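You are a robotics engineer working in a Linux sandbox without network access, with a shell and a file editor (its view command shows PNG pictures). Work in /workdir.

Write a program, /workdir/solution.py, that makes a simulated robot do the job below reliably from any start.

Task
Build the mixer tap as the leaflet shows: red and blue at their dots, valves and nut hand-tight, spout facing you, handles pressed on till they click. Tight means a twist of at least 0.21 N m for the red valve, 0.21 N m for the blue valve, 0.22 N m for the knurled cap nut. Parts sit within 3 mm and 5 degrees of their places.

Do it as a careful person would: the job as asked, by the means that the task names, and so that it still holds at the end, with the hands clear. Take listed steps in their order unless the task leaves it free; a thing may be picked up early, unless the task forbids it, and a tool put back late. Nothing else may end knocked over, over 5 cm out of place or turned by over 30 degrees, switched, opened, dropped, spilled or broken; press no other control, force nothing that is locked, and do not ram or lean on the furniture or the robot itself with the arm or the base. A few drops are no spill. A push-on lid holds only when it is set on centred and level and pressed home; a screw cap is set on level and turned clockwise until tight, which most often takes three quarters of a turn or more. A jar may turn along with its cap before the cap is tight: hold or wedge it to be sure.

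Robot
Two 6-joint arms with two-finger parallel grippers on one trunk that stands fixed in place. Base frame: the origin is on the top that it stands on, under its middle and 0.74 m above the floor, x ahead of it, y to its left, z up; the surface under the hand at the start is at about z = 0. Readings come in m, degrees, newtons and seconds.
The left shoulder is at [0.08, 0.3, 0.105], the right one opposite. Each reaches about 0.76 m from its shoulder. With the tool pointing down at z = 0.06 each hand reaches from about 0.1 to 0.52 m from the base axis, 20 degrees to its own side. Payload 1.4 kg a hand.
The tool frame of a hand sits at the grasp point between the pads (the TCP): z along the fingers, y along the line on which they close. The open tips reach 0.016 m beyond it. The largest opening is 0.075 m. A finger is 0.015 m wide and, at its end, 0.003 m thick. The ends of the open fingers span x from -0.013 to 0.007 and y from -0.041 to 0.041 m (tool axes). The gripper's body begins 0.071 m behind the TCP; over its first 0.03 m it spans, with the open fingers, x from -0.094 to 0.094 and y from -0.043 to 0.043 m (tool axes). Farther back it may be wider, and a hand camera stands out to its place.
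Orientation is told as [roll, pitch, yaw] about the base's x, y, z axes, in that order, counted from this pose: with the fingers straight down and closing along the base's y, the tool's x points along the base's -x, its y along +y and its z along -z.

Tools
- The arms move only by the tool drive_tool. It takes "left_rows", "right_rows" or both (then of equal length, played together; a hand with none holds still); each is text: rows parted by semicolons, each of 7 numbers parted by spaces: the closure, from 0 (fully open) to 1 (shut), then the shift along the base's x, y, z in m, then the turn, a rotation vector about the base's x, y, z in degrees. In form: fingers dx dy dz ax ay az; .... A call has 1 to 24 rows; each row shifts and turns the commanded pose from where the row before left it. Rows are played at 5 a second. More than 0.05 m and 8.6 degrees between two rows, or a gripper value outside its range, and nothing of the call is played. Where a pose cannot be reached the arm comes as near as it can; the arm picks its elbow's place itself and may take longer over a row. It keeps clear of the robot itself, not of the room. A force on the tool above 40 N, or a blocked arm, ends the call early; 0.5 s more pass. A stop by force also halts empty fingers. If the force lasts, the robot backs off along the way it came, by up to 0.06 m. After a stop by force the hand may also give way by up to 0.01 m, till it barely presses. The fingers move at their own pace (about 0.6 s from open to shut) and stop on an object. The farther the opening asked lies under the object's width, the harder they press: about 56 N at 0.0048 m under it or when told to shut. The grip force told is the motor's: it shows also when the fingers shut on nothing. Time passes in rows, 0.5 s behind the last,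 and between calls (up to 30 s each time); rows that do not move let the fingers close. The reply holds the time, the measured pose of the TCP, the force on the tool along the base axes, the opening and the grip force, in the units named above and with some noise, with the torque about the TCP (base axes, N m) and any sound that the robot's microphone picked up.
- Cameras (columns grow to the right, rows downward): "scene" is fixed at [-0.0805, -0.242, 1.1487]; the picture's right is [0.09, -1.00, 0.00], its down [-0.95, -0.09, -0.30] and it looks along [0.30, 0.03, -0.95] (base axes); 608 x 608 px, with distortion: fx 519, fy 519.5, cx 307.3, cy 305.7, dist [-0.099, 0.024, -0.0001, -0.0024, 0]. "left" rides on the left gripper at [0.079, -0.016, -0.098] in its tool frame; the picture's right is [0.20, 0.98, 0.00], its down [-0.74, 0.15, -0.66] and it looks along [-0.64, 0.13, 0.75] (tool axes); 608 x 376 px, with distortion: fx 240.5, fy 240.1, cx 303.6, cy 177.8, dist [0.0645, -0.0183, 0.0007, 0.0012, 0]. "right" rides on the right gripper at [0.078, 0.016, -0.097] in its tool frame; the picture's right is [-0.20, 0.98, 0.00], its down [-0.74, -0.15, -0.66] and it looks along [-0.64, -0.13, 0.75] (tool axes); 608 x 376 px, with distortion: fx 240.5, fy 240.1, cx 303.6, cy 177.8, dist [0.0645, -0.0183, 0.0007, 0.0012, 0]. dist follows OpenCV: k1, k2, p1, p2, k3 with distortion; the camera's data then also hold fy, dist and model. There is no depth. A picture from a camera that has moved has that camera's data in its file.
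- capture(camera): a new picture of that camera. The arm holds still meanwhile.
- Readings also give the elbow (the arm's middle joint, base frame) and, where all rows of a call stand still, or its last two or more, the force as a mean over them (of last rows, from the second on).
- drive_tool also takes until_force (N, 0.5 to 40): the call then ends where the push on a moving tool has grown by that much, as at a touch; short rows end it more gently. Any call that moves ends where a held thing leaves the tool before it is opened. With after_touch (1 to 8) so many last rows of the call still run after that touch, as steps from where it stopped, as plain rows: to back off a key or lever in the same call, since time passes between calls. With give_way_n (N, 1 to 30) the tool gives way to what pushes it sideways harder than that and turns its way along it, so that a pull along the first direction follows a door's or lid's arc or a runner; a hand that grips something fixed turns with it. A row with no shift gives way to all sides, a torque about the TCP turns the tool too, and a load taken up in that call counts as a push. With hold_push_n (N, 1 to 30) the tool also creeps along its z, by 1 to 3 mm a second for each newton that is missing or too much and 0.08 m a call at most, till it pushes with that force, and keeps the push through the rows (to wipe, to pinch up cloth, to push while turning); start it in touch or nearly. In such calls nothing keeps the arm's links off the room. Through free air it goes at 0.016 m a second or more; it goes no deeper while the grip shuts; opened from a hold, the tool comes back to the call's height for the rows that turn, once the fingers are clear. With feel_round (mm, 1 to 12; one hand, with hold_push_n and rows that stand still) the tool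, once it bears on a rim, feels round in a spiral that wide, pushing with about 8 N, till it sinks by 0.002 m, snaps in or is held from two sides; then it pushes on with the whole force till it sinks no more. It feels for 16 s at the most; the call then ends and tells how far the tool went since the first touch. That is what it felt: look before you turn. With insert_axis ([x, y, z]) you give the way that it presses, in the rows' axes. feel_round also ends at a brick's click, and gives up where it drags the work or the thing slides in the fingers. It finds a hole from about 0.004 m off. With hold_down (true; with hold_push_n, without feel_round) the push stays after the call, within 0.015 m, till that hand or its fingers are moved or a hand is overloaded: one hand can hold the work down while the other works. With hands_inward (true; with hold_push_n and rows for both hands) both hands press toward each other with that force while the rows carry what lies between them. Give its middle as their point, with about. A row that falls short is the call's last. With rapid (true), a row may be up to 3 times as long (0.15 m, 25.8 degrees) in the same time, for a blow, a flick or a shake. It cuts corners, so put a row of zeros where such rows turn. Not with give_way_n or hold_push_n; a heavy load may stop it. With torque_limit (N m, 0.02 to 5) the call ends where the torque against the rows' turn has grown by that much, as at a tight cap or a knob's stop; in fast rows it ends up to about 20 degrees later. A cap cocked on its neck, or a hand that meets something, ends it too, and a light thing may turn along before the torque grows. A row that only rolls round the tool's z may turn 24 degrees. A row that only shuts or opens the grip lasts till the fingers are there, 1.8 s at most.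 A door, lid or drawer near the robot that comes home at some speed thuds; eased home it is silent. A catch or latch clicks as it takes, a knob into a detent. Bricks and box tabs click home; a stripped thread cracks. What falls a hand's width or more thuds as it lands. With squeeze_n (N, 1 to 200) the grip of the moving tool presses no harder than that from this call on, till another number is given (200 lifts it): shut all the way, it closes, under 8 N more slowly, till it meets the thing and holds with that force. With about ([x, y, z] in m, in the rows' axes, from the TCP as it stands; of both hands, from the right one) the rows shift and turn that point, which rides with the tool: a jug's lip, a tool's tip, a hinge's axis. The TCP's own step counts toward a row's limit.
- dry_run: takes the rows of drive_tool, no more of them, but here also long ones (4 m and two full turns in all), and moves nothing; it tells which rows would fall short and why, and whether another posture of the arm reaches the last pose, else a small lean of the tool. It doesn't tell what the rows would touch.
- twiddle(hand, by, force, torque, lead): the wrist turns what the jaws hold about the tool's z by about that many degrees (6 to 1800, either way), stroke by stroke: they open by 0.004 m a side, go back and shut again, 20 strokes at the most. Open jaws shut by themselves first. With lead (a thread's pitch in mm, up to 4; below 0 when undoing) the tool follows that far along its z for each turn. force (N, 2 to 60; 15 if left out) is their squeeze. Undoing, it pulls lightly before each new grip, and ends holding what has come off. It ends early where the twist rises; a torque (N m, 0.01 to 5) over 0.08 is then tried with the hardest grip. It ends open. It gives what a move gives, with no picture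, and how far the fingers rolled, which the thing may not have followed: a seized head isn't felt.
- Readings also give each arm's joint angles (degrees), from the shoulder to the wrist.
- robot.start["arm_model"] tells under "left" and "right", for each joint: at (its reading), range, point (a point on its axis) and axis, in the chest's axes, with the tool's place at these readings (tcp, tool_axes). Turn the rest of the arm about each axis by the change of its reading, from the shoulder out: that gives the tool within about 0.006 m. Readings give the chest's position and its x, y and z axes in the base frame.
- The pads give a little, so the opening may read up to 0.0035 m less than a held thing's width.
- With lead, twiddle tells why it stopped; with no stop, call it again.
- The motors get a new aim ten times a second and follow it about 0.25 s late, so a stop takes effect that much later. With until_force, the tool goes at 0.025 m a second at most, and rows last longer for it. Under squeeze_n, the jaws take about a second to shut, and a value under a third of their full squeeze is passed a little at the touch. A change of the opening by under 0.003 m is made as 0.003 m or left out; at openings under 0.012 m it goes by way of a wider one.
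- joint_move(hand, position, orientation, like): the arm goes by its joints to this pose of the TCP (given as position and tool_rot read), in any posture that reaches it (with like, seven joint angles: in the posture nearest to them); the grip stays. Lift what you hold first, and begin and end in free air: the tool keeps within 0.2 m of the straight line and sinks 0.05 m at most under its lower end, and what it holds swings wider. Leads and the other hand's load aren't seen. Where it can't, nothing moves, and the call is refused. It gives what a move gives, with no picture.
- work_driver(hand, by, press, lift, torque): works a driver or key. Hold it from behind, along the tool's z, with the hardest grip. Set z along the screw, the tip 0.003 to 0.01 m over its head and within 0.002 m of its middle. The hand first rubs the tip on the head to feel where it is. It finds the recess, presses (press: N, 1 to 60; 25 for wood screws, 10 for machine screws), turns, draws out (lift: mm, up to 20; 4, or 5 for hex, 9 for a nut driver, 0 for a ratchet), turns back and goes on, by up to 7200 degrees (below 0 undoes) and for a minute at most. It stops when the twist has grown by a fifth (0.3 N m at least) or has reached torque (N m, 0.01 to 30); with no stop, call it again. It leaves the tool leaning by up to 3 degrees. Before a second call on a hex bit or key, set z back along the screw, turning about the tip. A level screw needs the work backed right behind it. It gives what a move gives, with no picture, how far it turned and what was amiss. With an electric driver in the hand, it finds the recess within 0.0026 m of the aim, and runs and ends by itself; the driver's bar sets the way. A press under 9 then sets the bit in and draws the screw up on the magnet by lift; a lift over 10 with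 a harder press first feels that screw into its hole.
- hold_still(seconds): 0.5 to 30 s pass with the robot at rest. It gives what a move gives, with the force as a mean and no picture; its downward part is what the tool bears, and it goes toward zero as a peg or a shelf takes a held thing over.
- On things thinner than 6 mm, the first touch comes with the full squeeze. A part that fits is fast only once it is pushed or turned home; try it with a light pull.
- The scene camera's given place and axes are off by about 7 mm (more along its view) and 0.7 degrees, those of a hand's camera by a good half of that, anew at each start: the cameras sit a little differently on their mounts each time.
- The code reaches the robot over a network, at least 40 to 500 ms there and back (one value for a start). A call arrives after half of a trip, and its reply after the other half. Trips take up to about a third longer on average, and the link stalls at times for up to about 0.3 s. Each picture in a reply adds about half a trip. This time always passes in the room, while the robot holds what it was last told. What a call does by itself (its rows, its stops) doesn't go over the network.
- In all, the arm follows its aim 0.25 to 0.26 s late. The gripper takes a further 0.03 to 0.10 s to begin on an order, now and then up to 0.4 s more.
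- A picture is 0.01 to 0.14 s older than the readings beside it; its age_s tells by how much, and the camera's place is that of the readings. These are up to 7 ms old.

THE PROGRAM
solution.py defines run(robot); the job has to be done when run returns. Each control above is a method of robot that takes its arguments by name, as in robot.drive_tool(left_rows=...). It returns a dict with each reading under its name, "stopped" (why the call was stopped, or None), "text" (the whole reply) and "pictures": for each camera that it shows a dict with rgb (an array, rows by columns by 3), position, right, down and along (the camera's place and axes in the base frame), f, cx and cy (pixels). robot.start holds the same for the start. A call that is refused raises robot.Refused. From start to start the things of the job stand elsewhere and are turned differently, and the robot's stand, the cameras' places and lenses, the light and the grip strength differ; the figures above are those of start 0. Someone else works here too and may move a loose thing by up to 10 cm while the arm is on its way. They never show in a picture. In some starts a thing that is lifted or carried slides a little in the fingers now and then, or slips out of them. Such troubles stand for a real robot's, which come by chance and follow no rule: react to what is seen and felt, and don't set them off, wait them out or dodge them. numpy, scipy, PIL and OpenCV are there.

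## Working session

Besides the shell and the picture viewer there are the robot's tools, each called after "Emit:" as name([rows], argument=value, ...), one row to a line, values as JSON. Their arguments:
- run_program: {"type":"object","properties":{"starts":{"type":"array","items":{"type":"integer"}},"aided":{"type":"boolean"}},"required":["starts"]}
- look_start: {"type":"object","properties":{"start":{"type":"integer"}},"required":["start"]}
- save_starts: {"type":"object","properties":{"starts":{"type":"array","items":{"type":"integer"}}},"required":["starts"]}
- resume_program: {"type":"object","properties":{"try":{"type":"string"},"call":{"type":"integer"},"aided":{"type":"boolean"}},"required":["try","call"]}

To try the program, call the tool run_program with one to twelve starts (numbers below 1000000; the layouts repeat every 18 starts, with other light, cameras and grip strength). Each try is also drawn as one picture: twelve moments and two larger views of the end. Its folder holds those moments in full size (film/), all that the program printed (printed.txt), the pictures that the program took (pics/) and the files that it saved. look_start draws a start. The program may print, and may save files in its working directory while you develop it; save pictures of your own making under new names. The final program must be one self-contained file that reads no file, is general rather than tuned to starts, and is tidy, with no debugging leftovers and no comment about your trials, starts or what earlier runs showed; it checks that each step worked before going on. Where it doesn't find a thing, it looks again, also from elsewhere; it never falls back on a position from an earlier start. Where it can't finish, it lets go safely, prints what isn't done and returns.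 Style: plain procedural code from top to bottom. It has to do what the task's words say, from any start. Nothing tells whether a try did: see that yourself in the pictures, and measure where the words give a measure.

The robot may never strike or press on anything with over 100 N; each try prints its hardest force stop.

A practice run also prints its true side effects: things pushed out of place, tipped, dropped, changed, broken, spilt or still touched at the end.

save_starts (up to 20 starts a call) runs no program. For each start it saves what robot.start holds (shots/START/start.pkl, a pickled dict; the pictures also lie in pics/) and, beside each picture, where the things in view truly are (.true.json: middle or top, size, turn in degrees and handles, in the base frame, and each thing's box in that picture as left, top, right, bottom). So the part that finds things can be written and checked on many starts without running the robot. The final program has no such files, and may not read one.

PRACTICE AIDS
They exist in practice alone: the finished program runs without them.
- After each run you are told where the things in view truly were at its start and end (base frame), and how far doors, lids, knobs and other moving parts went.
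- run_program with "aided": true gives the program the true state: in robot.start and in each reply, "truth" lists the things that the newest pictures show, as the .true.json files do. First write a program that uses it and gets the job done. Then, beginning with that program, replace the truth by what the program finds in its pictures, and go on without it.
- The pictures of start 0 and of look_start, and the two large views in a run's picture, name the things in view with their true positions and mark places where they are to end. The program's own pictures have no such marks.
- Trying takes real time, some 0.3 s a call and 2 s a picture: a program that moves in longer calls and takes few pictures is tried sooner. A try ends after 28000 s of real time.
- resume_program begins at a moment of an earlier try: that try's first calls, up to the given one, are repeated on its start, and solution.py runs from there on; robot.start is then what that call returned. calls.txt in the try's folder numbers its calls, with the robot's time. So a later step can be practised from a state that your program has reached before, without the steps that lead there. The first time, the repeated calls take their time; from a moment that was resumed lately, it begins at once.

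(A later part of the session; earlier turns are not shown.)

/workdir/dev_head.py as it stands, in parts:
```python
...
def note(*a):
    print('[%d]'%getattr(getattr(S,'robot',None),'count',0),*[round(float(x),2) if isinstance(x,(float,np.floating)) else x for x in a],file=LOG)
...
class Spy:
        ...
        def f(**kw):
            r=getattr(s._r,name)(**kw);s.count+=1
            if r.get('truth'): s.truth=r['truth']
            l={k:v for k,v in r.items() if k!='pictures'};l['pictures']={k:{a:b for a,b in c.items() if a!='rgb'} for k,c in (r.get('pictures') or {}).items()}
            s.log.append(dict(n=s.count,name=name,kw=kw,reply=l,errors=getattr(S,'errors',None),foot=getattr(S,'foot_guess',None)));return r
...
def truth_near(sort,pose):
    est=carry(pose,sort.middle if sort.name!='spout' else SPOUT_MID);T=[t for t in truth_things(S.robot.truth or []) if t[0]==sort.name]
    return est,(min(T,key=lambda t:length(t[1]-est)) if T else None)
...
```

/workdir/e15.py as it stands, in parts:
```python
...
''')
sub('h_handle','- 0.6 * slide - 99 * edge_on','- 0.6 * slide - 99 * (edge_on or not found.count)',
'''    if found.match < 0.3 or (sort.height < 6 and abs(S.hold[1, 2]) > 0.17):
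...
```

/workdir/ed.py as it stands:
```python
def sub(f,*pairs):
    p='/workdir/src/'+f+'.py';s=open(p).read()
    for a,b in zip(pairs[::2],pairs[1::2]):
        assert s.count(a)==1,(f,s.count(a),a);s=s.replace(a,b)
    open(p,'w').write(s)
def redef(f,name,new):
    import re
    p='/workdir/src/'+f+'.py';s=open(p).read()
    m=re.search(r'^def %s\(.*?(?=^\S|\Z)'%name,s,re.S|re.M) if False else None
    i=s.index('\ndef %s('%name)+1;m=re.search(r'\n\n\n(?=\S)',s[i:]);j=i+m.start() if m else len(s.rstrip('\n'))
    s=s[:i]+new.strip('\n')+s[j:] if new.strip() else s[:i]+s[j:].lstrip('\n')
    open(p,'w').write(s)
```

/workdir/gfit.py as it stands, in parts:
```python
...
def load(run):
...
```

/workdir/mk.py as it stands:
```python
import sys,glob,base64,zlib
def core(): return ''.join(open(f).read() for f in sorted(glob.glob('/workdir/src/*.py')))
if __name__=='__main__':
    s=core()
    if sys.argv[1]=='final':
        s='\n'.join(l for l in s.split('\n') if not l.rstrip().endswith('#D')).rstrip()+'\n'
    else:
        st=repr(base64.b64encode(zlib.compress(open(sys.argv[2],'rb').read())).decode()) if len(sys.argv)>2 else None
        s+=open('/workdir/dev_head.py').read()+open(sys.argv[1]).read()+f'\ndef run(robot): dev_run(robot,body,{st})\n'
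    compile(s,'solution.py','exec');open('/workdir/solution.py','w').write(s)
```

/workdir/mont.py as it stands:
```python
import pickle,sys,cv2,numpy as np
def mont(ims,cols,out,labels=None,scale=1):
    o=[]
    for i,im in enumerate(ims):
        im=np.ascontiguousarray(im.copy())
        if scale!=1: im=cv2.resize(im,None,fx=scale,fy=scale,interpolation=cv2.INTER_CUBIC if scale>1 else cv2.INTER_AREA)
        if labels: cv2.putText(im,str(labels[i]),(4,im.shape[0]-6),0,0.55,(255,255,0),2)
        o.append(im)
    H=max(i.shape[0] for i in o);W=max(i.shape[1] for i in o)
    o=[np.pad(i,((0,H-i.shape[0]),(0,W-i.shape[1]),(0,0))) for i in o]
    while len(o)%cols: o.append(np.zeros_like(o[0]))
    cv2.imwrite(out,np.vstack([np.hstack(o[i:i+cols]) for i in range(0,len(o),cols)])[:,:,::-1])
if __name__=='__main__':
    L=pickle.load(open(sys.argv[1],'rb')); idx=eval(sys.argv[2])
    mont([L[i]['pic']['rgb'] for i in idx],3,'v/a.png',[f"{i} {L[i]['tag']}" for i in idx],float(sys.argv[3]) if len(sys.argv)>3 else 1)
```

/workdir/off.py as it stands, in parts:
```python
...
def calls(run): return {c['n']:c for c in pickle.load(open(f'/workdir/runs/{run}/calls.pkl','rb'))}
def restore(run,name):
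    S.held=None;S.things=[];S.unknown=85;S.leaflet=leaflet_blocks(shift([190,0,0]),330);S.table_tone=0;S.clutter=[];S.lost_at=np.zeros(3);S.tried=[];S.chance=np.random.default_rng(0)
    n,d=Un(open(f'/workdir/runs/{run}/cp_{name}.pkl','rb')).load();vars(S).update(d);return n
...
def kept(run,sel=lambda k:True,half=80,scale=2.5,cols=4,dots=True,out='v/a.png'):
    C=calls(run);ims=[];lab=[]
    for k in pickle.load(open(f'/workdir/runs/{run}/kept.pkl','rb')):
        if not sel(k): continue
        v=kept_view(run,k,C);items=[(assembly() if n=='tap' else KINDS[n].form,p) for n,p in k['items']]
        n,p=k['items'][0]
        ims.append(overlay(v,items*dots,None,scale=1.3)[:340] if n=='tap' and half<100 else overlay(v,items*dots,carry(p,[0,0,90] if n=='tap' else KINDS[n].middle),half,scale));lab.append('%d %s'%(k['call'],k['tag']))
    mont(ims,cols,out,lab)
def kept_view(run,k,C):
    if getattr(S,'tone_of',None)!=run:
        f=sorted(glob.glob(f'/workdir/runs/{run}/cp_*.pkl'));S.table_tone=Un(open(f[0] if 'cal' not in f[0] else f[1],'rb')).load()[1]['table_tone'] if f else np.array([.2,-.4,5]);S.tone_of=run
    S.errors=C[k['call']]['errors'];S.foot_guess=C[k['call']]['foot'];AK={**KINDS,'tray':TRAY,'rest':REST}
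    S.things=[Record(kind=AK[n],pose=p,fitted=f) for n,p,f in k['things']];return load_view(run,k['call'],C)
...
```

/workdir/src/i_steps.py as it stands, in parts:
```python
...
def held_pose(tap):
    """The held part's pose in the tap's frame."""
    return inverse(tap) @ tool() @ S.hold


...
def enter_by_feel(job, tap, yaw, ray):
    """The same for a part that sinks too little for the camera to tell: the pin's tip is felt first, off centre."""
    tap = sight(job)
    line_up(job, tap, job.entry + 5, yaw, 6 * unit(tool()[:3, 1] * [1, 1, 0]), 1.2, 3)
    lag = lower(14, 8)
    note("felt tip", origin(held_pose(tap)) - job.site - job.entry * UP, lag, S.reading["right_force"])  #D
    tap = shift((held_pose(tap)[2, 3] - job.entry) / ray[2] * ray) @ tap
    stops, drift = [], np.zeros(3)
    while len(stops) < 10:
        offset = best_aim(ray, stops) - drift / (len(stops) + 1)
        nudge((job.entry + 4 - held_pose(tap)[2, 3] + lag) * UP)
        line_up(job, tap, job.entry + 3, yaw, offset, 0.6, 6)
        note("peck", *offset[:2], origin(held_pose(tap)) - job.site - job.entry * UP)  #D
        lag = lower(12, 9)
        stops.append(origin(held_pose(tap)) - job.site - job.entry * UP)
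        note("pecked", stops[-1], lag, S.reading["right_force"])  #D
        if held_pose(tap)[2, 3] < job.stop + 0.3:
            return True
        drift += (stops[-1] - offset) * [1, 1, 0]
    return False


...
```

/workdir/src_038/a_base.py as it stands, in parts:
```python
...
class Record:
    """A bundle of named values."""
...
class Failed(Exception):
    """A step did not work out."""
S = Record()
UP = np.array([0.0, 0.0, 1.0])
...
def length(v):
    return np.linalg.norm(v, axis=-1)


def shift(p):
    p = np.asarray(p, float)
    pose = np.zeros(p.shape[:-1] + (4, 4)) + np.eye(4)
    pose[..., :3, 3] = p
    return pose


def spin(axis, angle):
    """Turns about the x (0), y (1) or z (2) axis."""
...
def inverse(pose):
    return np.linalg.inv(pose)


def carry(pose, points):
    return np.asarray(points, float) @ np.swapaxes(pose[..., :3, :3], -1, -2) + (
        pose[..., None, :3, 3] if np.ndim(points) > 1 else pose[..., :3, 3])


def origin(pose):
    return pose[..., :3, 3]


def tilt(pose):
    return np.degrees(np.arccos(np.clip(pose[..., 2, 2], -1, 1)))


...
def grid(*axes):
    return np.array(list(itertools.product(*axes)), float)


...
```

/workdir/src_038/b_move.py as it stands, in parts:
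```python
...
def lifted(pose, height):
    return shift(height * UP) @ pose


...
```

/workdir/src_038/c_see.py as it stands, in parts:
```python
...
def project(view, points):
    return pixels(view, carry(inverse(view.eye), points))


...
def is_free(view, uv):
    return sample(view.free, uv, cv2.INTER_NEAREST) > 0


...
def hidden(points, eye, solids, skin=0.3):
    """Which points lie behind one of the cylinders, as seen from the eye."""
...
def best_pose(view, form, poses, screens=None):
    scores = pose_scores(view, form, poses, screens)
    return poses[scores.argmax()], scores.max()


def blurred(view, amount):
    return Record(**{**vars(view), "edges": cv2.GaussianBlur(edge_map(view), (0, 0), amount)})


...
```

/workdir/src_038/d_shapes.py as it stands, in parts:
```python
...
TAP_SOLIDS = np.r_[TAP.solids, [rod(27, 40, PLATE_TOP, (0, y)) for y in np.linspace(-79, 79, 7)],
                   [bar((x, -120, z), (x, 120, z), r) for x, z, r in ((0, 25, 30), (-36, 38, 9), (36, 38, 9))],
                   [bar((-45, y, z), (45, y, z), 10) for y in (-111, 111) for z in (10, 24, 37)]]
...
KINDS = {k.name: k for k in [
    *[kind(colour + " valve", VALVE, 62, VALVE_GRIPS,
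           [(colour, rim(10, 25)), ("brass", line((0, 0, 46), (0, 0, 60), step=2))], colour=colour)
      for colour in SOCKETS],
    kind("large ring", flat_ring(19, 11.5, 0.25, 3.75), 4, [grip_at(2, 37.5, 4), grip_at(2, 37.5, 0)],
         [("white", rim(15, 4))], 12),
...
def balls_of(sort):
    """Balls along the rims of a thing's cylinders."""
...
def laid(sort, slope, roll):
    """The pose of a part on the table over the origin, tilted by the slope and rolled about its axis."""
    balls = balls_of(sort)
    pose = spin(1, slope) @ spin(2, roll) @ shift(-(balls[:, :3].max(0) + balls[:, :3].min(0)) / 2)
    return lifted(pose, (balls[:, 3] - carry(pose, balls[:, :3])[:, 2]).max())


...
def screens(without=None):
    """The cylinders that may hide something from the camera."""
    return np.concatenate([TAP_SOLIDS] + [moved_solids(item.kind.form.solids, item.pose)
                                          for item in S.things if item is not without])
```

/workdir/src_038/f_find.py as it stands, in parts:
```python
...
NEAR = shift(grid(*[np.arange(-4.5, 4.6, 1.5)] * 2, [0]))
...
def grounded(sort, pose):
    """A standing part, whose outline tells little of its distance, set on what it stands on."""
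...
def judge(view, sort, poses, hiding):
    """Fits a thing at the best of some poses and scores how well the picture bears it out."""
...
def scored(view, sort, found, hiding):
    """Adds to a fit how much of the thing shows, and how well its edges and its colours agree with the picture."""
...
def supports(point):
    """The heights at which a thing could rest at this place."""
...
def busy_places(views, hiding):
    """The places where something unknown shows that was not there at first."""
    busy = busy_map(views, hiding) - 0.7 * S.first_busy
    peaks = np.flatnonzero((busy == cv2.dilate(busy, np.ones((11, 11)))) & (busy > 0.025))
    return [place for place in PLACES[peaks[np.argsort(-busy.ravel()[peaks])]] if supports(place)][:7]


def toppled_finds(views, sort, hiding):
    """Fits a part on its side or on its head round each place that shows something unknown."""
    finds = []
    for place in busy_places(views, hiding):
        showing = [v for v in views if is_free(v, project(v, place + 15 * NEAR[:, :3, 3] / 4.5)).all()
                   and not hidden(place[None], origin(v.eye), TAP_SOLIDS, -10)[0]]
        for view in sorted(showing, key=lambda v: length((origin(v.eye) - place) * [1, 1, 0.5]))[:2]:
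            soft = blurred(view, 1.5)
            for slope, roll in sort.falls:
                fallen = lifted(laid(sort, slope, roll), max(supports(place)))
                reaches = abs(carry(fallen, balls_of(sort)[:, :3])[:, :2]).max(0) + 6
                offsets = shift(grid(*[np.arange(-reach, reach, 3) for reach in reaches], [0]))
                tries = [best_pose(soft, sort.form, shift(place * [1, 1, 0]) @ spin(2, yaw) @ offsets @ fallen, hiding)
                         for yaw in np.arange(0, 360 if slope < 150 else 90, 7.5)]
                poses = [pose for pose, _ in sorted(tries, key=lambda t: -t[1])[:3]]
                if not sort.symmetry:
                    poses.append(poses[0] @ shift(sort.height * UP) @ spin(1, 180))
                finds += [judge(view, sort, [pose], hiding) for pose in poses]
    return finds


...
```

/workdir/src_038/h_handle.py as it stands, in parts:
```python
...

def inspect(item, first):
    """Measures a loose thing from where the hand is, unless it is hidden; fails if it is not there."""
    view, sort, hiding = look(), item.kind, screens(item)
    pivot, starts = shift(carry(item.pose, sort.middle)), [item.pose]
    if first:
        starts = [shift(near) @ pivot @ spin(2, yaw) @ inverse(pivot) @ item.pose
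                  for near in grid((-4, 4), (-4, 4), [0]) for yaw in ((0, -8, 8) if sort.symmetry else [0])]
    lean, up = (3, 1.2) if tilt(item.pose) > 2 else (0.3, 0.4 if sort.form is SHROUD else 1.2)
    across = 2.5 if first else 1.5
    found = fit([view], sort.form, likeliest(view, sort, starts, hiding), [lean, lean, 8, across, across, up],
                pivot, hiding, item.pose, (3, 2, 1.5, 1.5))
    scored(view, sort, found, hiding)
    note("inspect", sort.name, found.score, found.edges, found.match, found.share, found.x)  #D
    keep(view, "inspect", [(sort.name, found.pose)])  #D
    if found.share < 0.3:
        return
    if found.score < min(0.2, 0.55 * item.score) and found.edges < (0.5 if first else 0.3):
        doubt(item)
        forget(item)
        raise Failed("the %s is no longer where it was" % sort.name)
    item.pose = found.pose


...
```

```bash
cd /workdir; export OMP_NUM_THREADS=1 OPENBLAS_NUM_THREADS=1; python x5.py 031_start57,031_start61,032_start54,032_start56,032_start57,032_start58,032_start59,032_start60,032_start63 shroud; cp v/a.png v/b.png; python x5.py 032_start56,032_start63 handle;  python x5.py 027_start19,030_start40,031_start61,032_start60,036_start217,038_start231 spout
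```

```text
031_start57 457 true 92 | cur tilt 92 e 0.47 ev 10.6 sh 1.00 | best tilt 91 ang 176 e 0.53 ev 11.2 | 2nd ang 178 e 0.48 ev 10.5 0.6s
031_start57 459 true 92 | cur tilt 91 e 0.46 ev 11.1 sh 1.00 | best tilt 92 ang 174 e 0.62 ev 15.6 | 2nd ang 177 e 0.48 ev 12.3 0.6s
031_start57 481 true 92 | cur tilt 88 e 0.46 ev 7.6 sh 1.00 | best tilt 92 ang 179 e 0.67 ev 9.7 | 2nd ang 180 e 0.45 ev 7.5 0.5s
031_start57 484 true 92 | cur tilt 88 e 0.43 ev 9.3 sh 1.00 | best tilt 91 ang 179 e 0.60 ev 12.2 | 2nd ang 180 e 0.42 ev 8.3 0.5s
031_start61 690 true 92 | cur tilt 89 e 0.41 ev 8.5 sh 1.00 | best tilt 90 ang 7 e 0.47 ev 12.0 | 2nd ang 172 e 0.41 ev 9.5 0.6s
031_start61 693 true 92 | cur tilt 89 e 0.34 ev 6.5 sh 0.91 | best tilt 91 ang 7 e 0.46 ev 11.7 | 2nd ang 172 e 0.32 ev 5.1 0.5s
031_start61 714 true 92 | cur tilt 88 e 0.31 ev 4.3 sh 1.00 | best tilt 90 ang 84 e 0.47 ev 5.5 | 2nd ang 179 e 0.49 ev 4.3 0.5s
031_start61 716 true 92 | cur tilt 89 e 0.40 ev 7.2 sh 1.00 | best tilt 90 ang 85 e 0.51 ev 7.2 | 2nd ang 91 e 0.35 ev 6.1 0.5s
032_start54 809 true 92 | cur tilt 95 e 0.62 ev 16.7 sh 1.00 | best tilt 91 ang 4 e 0.45 ev 10.0 | 2nd ang 179 e 0.30 ev 5.5 0.6s
032_start54 811 true 92 | cur tilt 95 e 0.66 ev 19.1 sh 1.00 | best tilt 92 ang 3 e 0.51 ev 12.5 | 2nd ang 178 e 0.40 ev 9.3 0.6s
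032_start54 867 true 92 | cur tilt 93 e 0.64 ev 18.6 sh 0.97 | best tilt 92 ang 2 e 0.58 ev 16.0 | 2nd ang 173 e 0.35 ev 6.3 0.6s
032_start54 870 true 92 | cur tilt 94 e 0.71 ev 19.9 sh 1.00 | best tilt 91 ang 8 e 0.43 ev 9.9 | 2nd ang 169 e 0.40 ev 7.1 0.6s
032_start54 895 true 92 | cur tilt 90 e 0.36 ev 5.2 sh 1.00 | best tilt 93 ang 90 e 0.41 ev 2.2 | 2nd ang 177 e 0.31 ev 2.1 0.5s
032_start54 897 true 92 | cur tilt 93 e 0.46 ev 8.9 sh 1.00 | best tilt 91 ang 1 e 0.41 ev 8.0 | 2nd ang 97 e 0.27 ev 3.8 0.5s
032_start56 582 true 92 | cur tilt 94 e 0.56 ev 14.8 sh 0.88 | best tilt 92 ang 3 e 0.40 ev 8.5 | 2nd ang 173 e 0.32 ev 6.1 0.6s
032_start56 584 true 92 | cur tilt 95 e 0.66 ev 18.1 sh 1.00 | best tilt 94 ang 1 e 0.66 ev 17.9 | 2nd ang 175 e 0.38 ev 7.9 0.6s
032_start57 521 true 92 | cur tilt 94 e 0.55 ev 15.0 sh 1.00 | best tilt 90 ang 5 e 0.40 ev 10.1 | 2nd ang 179 e 0.32 ev 6.8 0.6s
032_start57 523 true 92 | cur tilt 95 e 0.63 ev 19.0 sh 1.00 | best tilt 94 ang 1 e 0.61 ev 18.5 | 2nd ang 172 e 0.42 ev 9.0 0.6s
032_start58 638 true 180 | cur tilt 179 e 0.57 ev 14.3 sh 0.83 | best tilt 180 ang 0 e 0.56 ev 14.2 | 2nd ang 180 e 0.37 ev 7.5 0.6s
032_start58 640 true 180 | cur tilt 179 e 0.51 ev 11.6 sh 0.93 | best tilt 179 ang 1 e 0.52 ev 11.6 | 2nd ang 179 e 0.41 ev 9.7 0.6s
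032_start58 697 true 92 | cur tilt 93 e 0.48 ev 11.0 sh 1.00 | best tilt 93 ang 1 e 0.47 ev 10.6 | 2nd ang 174 e 0.28 ev 4.8 0.6s
032_start58 699 true 92 | cur tilt 94 e 0.56 ev 14.6 sh 1.00 | best tilt 93 ang 2 e 0.53 ev 13.7 | 2nd ang 177 e 0.31 ev 4.6 0.6s
032_start59 777 true 92 | cur tilt 93 e 0.40 ev 8.7 sh 0.98 | best tilt 90 ang 177 e 0.49 ev 9.2 | 2nd ang 179 e 0.41 ev 8.9 0.6s
032_start59 780 true 92 | cur tilt 93 e 0.49 ev 12.1 sh 0.96 | best tilt 92 ang 1 e 0.52 ev 13.5 | 2nd ang 173 e 0.34 ev 4.8 0.6s
032_start59 808 true 92 | cur tilt 89 e 0.20 ev 1.2 sh 1.00 | best tilt 86 ang 90 e 0.25 ev 1.2 | 2nd ang 178 e 0.15 ev 0.4 0.6s
032_start59 847 true 92 | cur tilt 94 e 0.38 ev 5.3 sh 1.00 | best tilt 88 ang 94 e 0.34 ev 3.0 | 2nd ang 177 e 0.41 ev 2.4 0.5s
032_start59 850 true 92 | cur tilt 93 e 0.37 ev 6.9 sh 1.00 | best tilt 90 ang 94 e 0.40 ev 3.0 | 2nd ang 180 e 0.34 ev 1.6 0.5s
032_start59 865 true 92 | cur tilt 93 e 0.37 ev 4.9 sh 1.00 | best tilt 89 ang 93 e 0.32 ev 1.8 | 2nd ang 90 e 0.34 ev 0.7 0.5s
032_start59 868 true 92 | cur tilt 93 e 0.46 ev 8.6 sh 1.00 | best tilt 89 ang 99 e 0.42 ev 3.8 | 2nd ang 172 e 0.43 ev 3.1 0.5s
032_start59 888 true 91 | cur tilt 94 e 0.36 ev 3.7 sh 0.82 | best tilt 90 ang 93 e 0.36 ev 3.5 | 2nd ang 178 e 0.33 ev 3.4 0.5s
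032_start60 671 true 103 | cur tilt 83 e 0.39 ev 6.7 sh 0.88 | best tilt 88 ang 5 e 0.39 ev 5.8 | 2nd ang 81 e 0.36 ev 3.0 0.5s
032_start60 674 true 103 | cur tilt 82 e 0.51 ev 10.4 sh 0.87 | best tilt 88 ang 10 e 0.46 ev 7.7 | 2nd ang 172 e 0.38 ev 6.5 0.5s
032_start60 688 true 103 | cur tilt 81 e 0.34 ev 5.1 sh 0.84 | best tilt 88 ang 9 e 0.34 ev 3.1 | 2nd ang 88 e 0.33 ev 2.9 0.5s
032_start60 690 true 103 | cur tilt 81 e 0.33 ev 4.5 sh 0.75 | best tilt 177 ang 98 e 0.30 ev 2.5 | 2nd ang 177 e 0.25 ev 1.8 0.5s
032_start60 738 true 92 | cur tilt 91 e 0.46 ev 6.2 sh 0.82 | best tilt 94 ang 3 e 0.49 ev 7.4 | 2nd ang 179 e 0.41 ev 5.6 0.5s
032_start60 740 true 92 | cur tilt 93 e 0.55 ev 11.7 sh 1.00 | best tilt 94 ang 2 e 0.50 ev 10.1 | 2nd ang 174 e 0.46 ev 9.2 0.5s
032_start63 786 true 92 | cur tilt 92 e 0.53 ev 11.1 sh 1.00 | best tilt 92 ang 0 e 0.53 ev 11.2 | 2nd ang 173 e 0.40 ev 8.2 0.5s
032_start63 788 true 92 | cur tilt 92 e 0.53 ev 13.7 sh 0.99 | best tilt 90 ang 4 e 0.47 ev 10.1 | 2nd ang 174 e 0.36 ev 7.2 0.5s
032_start63 808 true 92 | cur tilt 90 e 0.46 ev 6.4 sh 1.00 | best tilt 90 ang 86 e 0.57 ev 4.2 | 2nd ang 178 e 0.47 ev 2.9 0.5s
032_start63 810 true 92 | cur tilt 90 e 0.55 ev 10.4 sh 1.00 | best tilt 91 ang 169 e 0.35 ev 6.0 | 2nd ang 104 e 0.54 ev 5.4 0.5s
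032_start63 849 true 0 | cur tilt 114 e 0.08 ev -1.5 sh 0.59 | best tilt 0 ang 114 e 0.29 ev 4.1 | 2nd ang 88 e 0.43 ev 2.5 0.5s
032_start56 1379 true 63 | cur tilt 63 e 0.45 ev 6.3 sh 1.00 | best tilt 64 ang 1 e 0.51 ev 6.0 | 2nd ang 170 e 0.24 ev 1.0 0.8s
032_start56 1381 true 63 | cur tilt 64 e 0.48 ev 6.0 sh 1.00 | best tilt 64 ang 1 e 0.45 ev 5.9 | 2nd ang 42 e 0.23 ev 1.3 0.8s
032_start56 1430 true 180 | cur tilt 179 e 0.44 ev 6.5 sh 1.00 | best tilt 179 ang 1 e 0.43 ev 6.1 | 2nd ang 179 e 0.27 ev 2.5 0.8s
032_start56 1432 true 180 | cur tilt 179 e 0.38 ev 5.1 sh 1.00 | best tilt 180 ang 1 e 0.38 ev 5.2 | 2nd ang 120 e 0.21 ev 1.2 0.8s
032_start56 1567 true 106 | cur tilt 158 e 0.23 ev 1.1 sh 1.00 | best tilt 179 ang 21 e 0.24 ev 1.9 | 2nd ang 75 e 0.22 ev 1.6 0.8s
032_start56 1569 true 106 | cur tilt 159 e 0.21 ev 1.4 sh 1.00 | best tilt 104 ang 97 e 0.24 ev 1.7 | 2nd ang 75 e 0.25 ev 1.6 0.8s
032_start56 1586 true 106 | cur tilt 158 e 0.20 ev 1.8 sh 1.00 | best tilt 179 ang 21 e 0.29 ev 2.7 | 2nd ang 179 e 0.20 ev 1.7 0.9s
032_start56 1588 true 106 | cur tilt 159 e 0.12 ev 0.2 sh 1.00 | best tilt 178 ang 20 e 0.23 ev 1.6 | 2nd ang 178 e 0.20 ev 1.2 0.8s
032_start63 1702 true 180 | cur tilt 178 e 0.29 ev 3.7 sh 1.00 | best tilt 179 ang 2 e 0.28 ev 3.3 | 2nd ang 179 e 0.22 ev 1.7 0.8s
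032_start63 1704 true 180 | cur tilt 177 e 0.30 ev 3.0 sh 1.00 | best tilt 179 ang 3 e 0.32 ev 3.6 | 2nd ang 117 e 0.18 ev 1.1 0.8s
027_start19 130 true 90 | cur tilt 89 e 0.54 ev 20.2 sh 1.00 | best tilt 90 ang 2 e 0.54 ev 18.5 | 2nd ang 98 e 0.18 ev 2.7 7.3s
027_start19 133 true 90 | cur tilt 87 e 0.52 ev 21.6 sh 1.00 | best tilt 89 ang 2 e 0.51 ev 18.7 | 2nd ang 64 e 0.22 ev 5.5 7.4s
027_start19 1024 true 90 | cur tilt 88 e 0.53 ev 18.5 sh 0.98 | best tilt 90 ang 2 e 0.43 ev 13.2 | 2nd ang 65 e 0.29 ev 5.2 7.4s
027_start19 1026 true 90 | cur tilt 87 e 0.59 ev 24.5 sh 0.99 | best tilt 88 ang 4 e 0.49 ev 16.4 | 2nd ang 139 e 0.26 ev 6.4 6.7s
030_start40 668 true 96 | cur tilt 95 e 0.72 ev 25.6 sh 0.87 | best tilt 91 ang 4 e 0.54 ev 19.3 | 2nd ang 70 e 0.28 ev 8.7 6.5s
030_start40 670 true 96 | cur tilt 95 e 0.64 ev 19.5 sh 0.75 | best tilt 89 ang 7 e 0.46 ev 12.1 | 2nd ang 65 e 0.31 ev 6.3 6.5s
030_start40 697 true 90 | cur tilt 88 e 0.66 ev 19.0 sh 0.90 | best tilt 89 ang 1 e 0.65 ev 18.3 | 2nd ang 66 e 0.30 ev 4.3 6.5s
030_start40 699 true 90 | cur tilt 89 e 0.69 ev 25.6 sh 0.94 | best tilt 89 ang 0 e 0.70 ev 26.2 | 2nd ang 63 e 0.30 ev 6.3 6.5s
031_start61 1189 true 58 | cur tilt 94 e 0.38 ev 11.3 sh 0.74 | best tilt 53 ang 147 e 0.35 ev 10.9 | 2nd ang 143 e 0.37 ev 9.7 6.5s
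031_start61 1191 true 58 | cur tilt 94 e 0.33 ev 8.8 sh 0.72 | best tilt 56 ang 148 e 0.45 ev 12.4 | 2nd ang 109 e 0.40 ev 11.2 6.2s
031_start61 1211 true 90 | cur tilt 96 e 0.30 ev 5.1 sh 0.69 | best tilt 91 ang 172 e 0.60 ev 18.9 | 2nd ang 148 e 0.44 ev 8.6 6.4s
031_start61 1214 true 90 | cur tilt 94 e 0.28 ev 5.1 sh 0.67 | best tilt 92 ang 171 e 0.53 ev 18.2 | 2nd ang 68 e 0.40 ev 10.4 6.5s
031_start61 1262 true 90 | cur tilt 90 e 0.40 ev 3.9 sh 0.25 | best tilt 57 ang 63 e 0.29 ev 2.0 | 2nd ang 113 e 0.33 ev 1.8 6.1s
031_start61 1303 true 90 | cur tilt 88 e 0.57 ev 15.0 sh 0.63 | best tilt 56 ang 64 e 0.39 ev 7.2 | 2nd ang 109 e 0.51 ev 3.8 6.6s
031_start61 1305 true 90 | cur tilt 88 e 0.53 ev 7.4 sh 0.38 | best tilt 91 ang 104 e 0.48 ev 4.1 | 2nd ang 71 e 0.29 ev 3.6 6.5s
031_start61 1336 true 90 | cur tilt 91 e 0.57 ev 18.9 sh 0.99 | best tilt 91 ang 0 e 0.58 ev 19.3 | 2nd ang 73 e 0.32 ev 4.5 7.1s
031_start61 1338 true 90 | cur tilt 92 e 0.65 ev 25.1 sh 1.00 | best tilt 91 ang 1 e 0.58 ev 22.4 | 2nd ang 65 e 0.34 ev 5.9 6.9s
032_start60 974 true 90 | cur tilt 91 e 0.69 ev 21.7 sh 0.72 | best tilt 89 ang 3 e 0.57 ev 17.8 | 2nd ang 70 e 0.34 ev 10.7 5.4s
032_start60 977 true 90 | cur tilt 92 e 0.64 ev 18.0 sh 0.60 | best tilt 24 ang 112 e 0.26 ev 7.6 | 2nd ang 49 e 0.41 ev 7.3 4.5s
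032_start60 1051 true 90 | cur tilt 91 e 0.69 ev 18.7 sh 0.60 | best tilt 90 ang 1 e 0.71 ev 19.9 | 2nd ang 64 e 0.33 ev 2.5 6.6s
032_start60 1053 true 90 | cur tilt 92 e 0.65 ev 18.7 sh 0.59 | best tilt 92 ang 0 e 0.64 ev 18.1 | 2nd ang 169 e 0.40 ev 2.6 5.6s
032_start60 1081 true 90 | cur tilt 90 e 0.64 ev 15.4 sh 0.87 | best tilt 91 ang 1 e 0.56 ev 13.0 | 2nd ang 91 e 0.38 ev 6.6 7.3s
032_start60 1083 true 90 | cur tilt 91 e 0.60 ev 18.4 sh 0.95 | best tilt 91 ang 2 e 0.56 ev 14.7 | 2nd ang 56 e 0.26 ev 7.9 7.3s
036_start217 613 true 90 | cur tilt 87 e 0.56 ev 20.6 sh 1.00 | best tilt 89 ang 3 e 0.55 ev 19.7 | 2nd ang 96 e 0.20 ev 3.8 7.7s
036_start217 615 true 90 | cur tilt 88 e 0.54 ev 21.6 sh 1.00 | best tilt 88 ang 1 e 0.51 ev 19.9 | 2nd ang 143 e 0.27 ev 4.1 7.3s
036_start217 643 true 90 | cur tilt 86 e 0.48 ev 13.3 sh 0.85 | best tilt 92 ang 7 e 0.32 ev 7.2 | 2nd ang 94 e 0.24 ev 5.0 7.8s
036_start217 646 true 90 | cur tilt 86 e 0.62 ev 22.4 sh 0.99 | best tilt 86 ang 3 e 0.49 ev 16.2 | 2nd ang 140 e 0.25 ev 6.3 7.5s
038_start231 648 true 90 | cur tilt 89 e 0.61 ev 23.4 sh 0.91 | best tilt 92 ang 4 e 0.43 ev 14.0 | 2nd ang 71 e 0.34 ev 8.9 7.1s
038_start231 651 true 90 | cur tilt 88 e 0.58 ev 23.7 sh 0.87 | best tilt 25 ang 69 e 0.27 ev 7.1 | 2nd ang 108 e 0.35 ev 5.4 7.1s
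038_start231 673 true 90 | cur tilt 88 e 0.70 ev 25.3 sh 0.87 | best tilt 91 ang 6 e 0.51 ev 15.5 | 2nd ang 72 e 0.38 ev 8.0 7.1s
038_start231 675 true 90 | cur tilt 87 e 0.62 ev 24.7 sh 0.85 | best tilt 25 ang 67 e 0.30 ev 6.4 | 2nd ang 79 e 0.55 ev 5.7 7.1s
038_start231 696 true 90 | cur tilt 87 e 0.70 ev 26.9 sh 0.95 | best tilt 90 ang 3 e 0.57 ev 17.2 | 2nd ang 68 e 0.35 ev 6.7 7.5s
038_start231 698 true 90 | cur tilt 87 e 0.66 ev 27.1 sh 0.90 | best tilt 91 ang 10 e 0.36 ev 9.5 | 2nd ang 68 e 0.31 ev 7.4 7.5s
038_start231 729 true 90 | cur tilt 90 e 0.59 ev 21.0 sh 1.00 | best tilt 90 ang 2 e 0.45 ev 12.5 | 2nd ang 143 e 0.28 ev 8.1 7.7s
038_start231 731 true 90 | cur tilt 90 e 0.59 ev 24.3 sh 0.99 | best tilt 91 ang 3 e 0.44 ev 14.8 | 2nd ang 144 e 0.24 ev 5.1 7.6s
```

View /workdir/v/b.png

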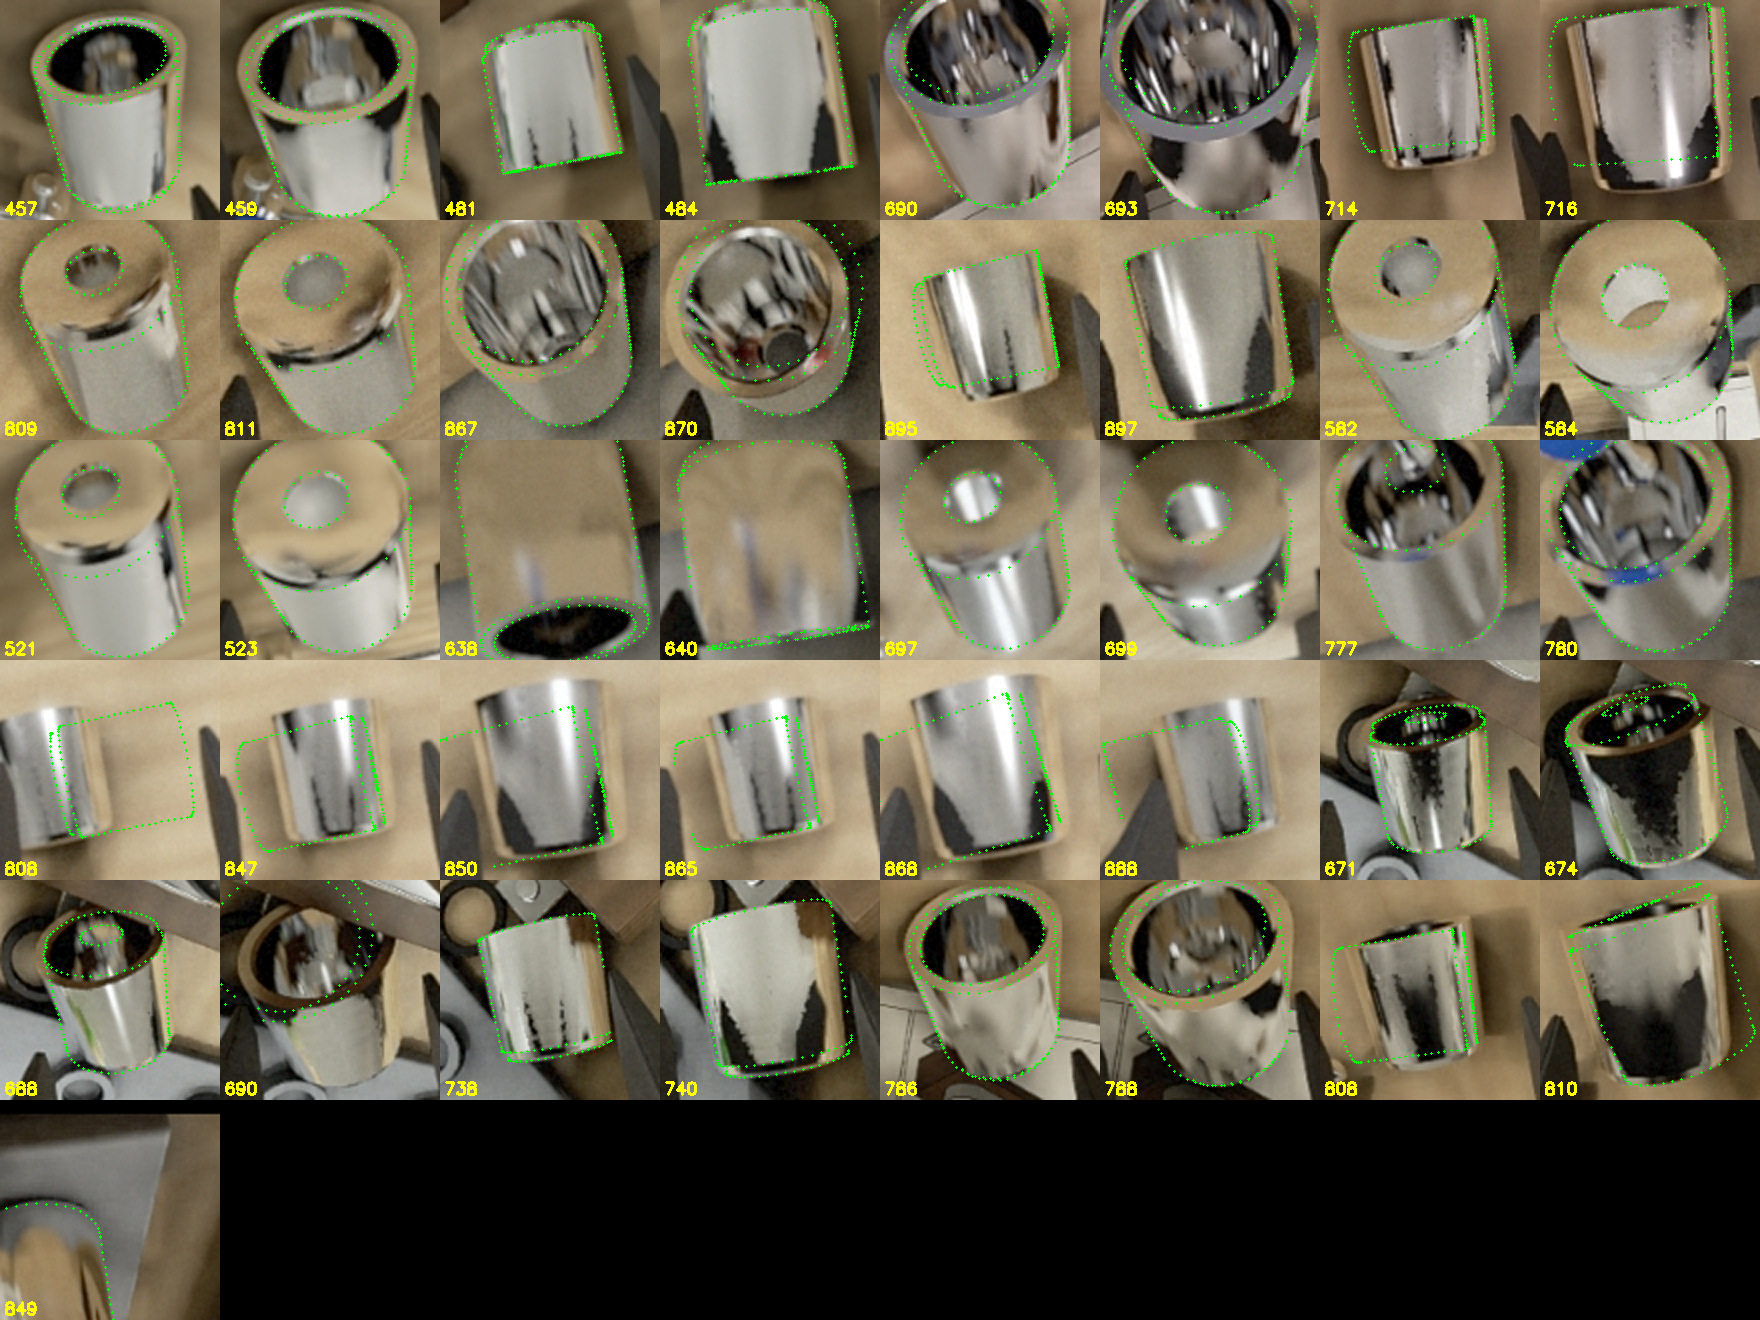

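```bash
cd /workdir; export OMP_NUM_THREADS=1 OPENBLAS_NUM_THREADS=1; cat > e18.py <<'EOF'
from ed import *
redef('f_find','toppled_finds','''def fits_round(view, sort, place, falls, hiding):
    """Fits a part round a place, for each of these falls at its likeliest turns, and end for end."""
    finds, soft = [], blurred(view, 1.5)
    for slope, roll in falls:
        fallen = lifted(laid(sort, slope, roll), max(supports(place), default=0))
        reaches = abs(carry(fallen, balls_of(sort)[:, :3])[:, :2]).max(0) + 6
        offsets = shift(grid(*[np.arange(-reach, reach, 3) for reach in reaches], [0]))
        tries = [best_pose(soft, sort.form, shift(place * [1, 1, 0]) @ spin(2, yaw) @ offsets @ fallen, hiding)
                 for yaw in np.arange(0, 360 if 0 < slope < 150 else 90, 7.5)]
        poses = [pose for pose, _ in sorted(tries, key=lambda t: -t[1])[:3]]
        if slope and not sort.symmetry:
            poses.append(poses[0] @ shift(sort.height * UP) @ spin(1, 180))
        finds += [judge(view, sort, [pose], hiding) for pose in poses]
    return finds


def toppled_finds(views, sort, hiding):
    """Fits a part on its side or on its head round each place that shows something unknown."""
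    finds = []
    for place in busy_places(views, hiding):
        showing = [v for v in views if is_free(v, project(v, place + 15 * NEAR[:, :3, 3] / 4.5)).all()
                   and not hidden(place[None], origin(v.eye), TAP_SOLIDS, -10)[0]]
        for view in sorted(showing, key=lambda v: length((origin(v.eye) - place) * [1, 1, 0.5]))[:2]:
            finds += fits_round(view, sort, place, sort.falls, hiding)
    return finds
''')
sub('h_handle','''def inspect(item, first):
''','''def check_fall(view, item, found, hiding):
    """Fails if a part of chrome shows much better with its axis another way, and notes that way."""
    sort = item.kind
    others = fits_round(view, sort, carry(found.pose, sort.middle), sort.falls + [(0, 0)], hiding)
    other = max(others, key=lambda other: other.evidence)
    clearer = other.edges > 0.4 and other.evidence > 1.2 * max(found.evidence, 0) + 0.5
    note("other", tilt(other.pose), other.edges, other.evidence, "against", tilt(found.pose), found.evidence)  #D
    if clearer and tilt(inverse(found.pose) @ other.pose) > 30:
        item.pose = grounded(sort, other.pose)
        raise Failed("the %s lies otherwise than it seemed" % sort.name)


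def inspect(item, first):
''','''    if found.share < 0.3:
        return
''','''    if found.share < 0.3:
        return
    if sort.falls and found.share > 0.5 and item.doubtful:
        check_fall(view, item, found, hiding)
''')
sub('i_steps','''    tap = shift((held_pose(tap)[2, 3] - job.entry) / ray[2] * ray) @ tap
    stops, drift = [], np.zeros(3)
    while len(stops) < 10:
''','''    error = held_pose(tap)[2, 3] - job.entry
    tap = shift(error / ray[2] * ray) @ tap
    stops, drift = [], np.zeros(3)
    while len(stops) < 10 and abs(error) < 6:
''','''job.stop + 0.3:
            return True
''','''job.stop + 0.3:
            return held_pose(tap)[2, 3] > job.stop - 3.5
''')
EOF
python e18.py; cat > x8.py <<'EOF'
exec(open('off.py').read())
n=0
for run in sys.argv[1:]:
    restore(run,'det');S.tone_of=run;C=calls(run)
    for k in pickle.load(open(f'runs/{run}/kept.pkl','rb')):
        name,P=k['items'][0]
        if k['tag']!='inspect' or not KINDS[name].falls or tilt(P)>20 or name=='spout': continue
        v=kept_view(run,k,C);sort=KINDS[name]
        S.things=[i for i in S.things if not(i.kind is sort and length(origin(i.pose)-origin(P))<30)]
        hiding=screens();cur=scored(v,sort,Record(pose=P),hiding);n+=1
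        if cur.share<.5: continue
        o=max(fits_round(v,sort,carry(P,sort.middle),sort.falls+[(0,0)],hiding),key=lambda f:f.evidence)
        if tilt(inverse(P)@o.pose)>30 and o.evidence>cur.evidence:
            S.robot=Record(truth=k['truth']);est,t=truth_near(sort,P)
            print(run,k['call'],name,'off %.0f'%length(est-t[1]) if t else '','cur e %.2f ev %.1f'%(cur.edges,cur.evidence),'other tilt %.0f e %.2f ev %.1f'%(tilt(o.pose),o.edges,o.evidence),'FIRE'*bool(o.edges>.4 and o.evidence>1.2*max(cur.evidence,0)+.5),flush=True)
print(n)
EOF
(python x8.py $(cd runs; ls -d 038_start*) > /tmp/a.txt &  python x8.py $(cd runs; ls -d 036_start* | grep -v 216) > /tmp/b.txt; wait); cat /tmp/a.txt /tmp/b.txt
```

```text
038_start240 858 blue handle off 84 cur e 0.03 ev -2.7 other tilt 178 e 0.09 ev -0.7 
123
036_start204 978 blue handle off 92 cur e 0.02 ev -3.0 other tilt 178 e 0.05 ev -1.6 
036_start205 893 red handle off 95 cur e 0.02 ev -3.0 other tilt 179 e 0.06 ev -1.5 
116
```

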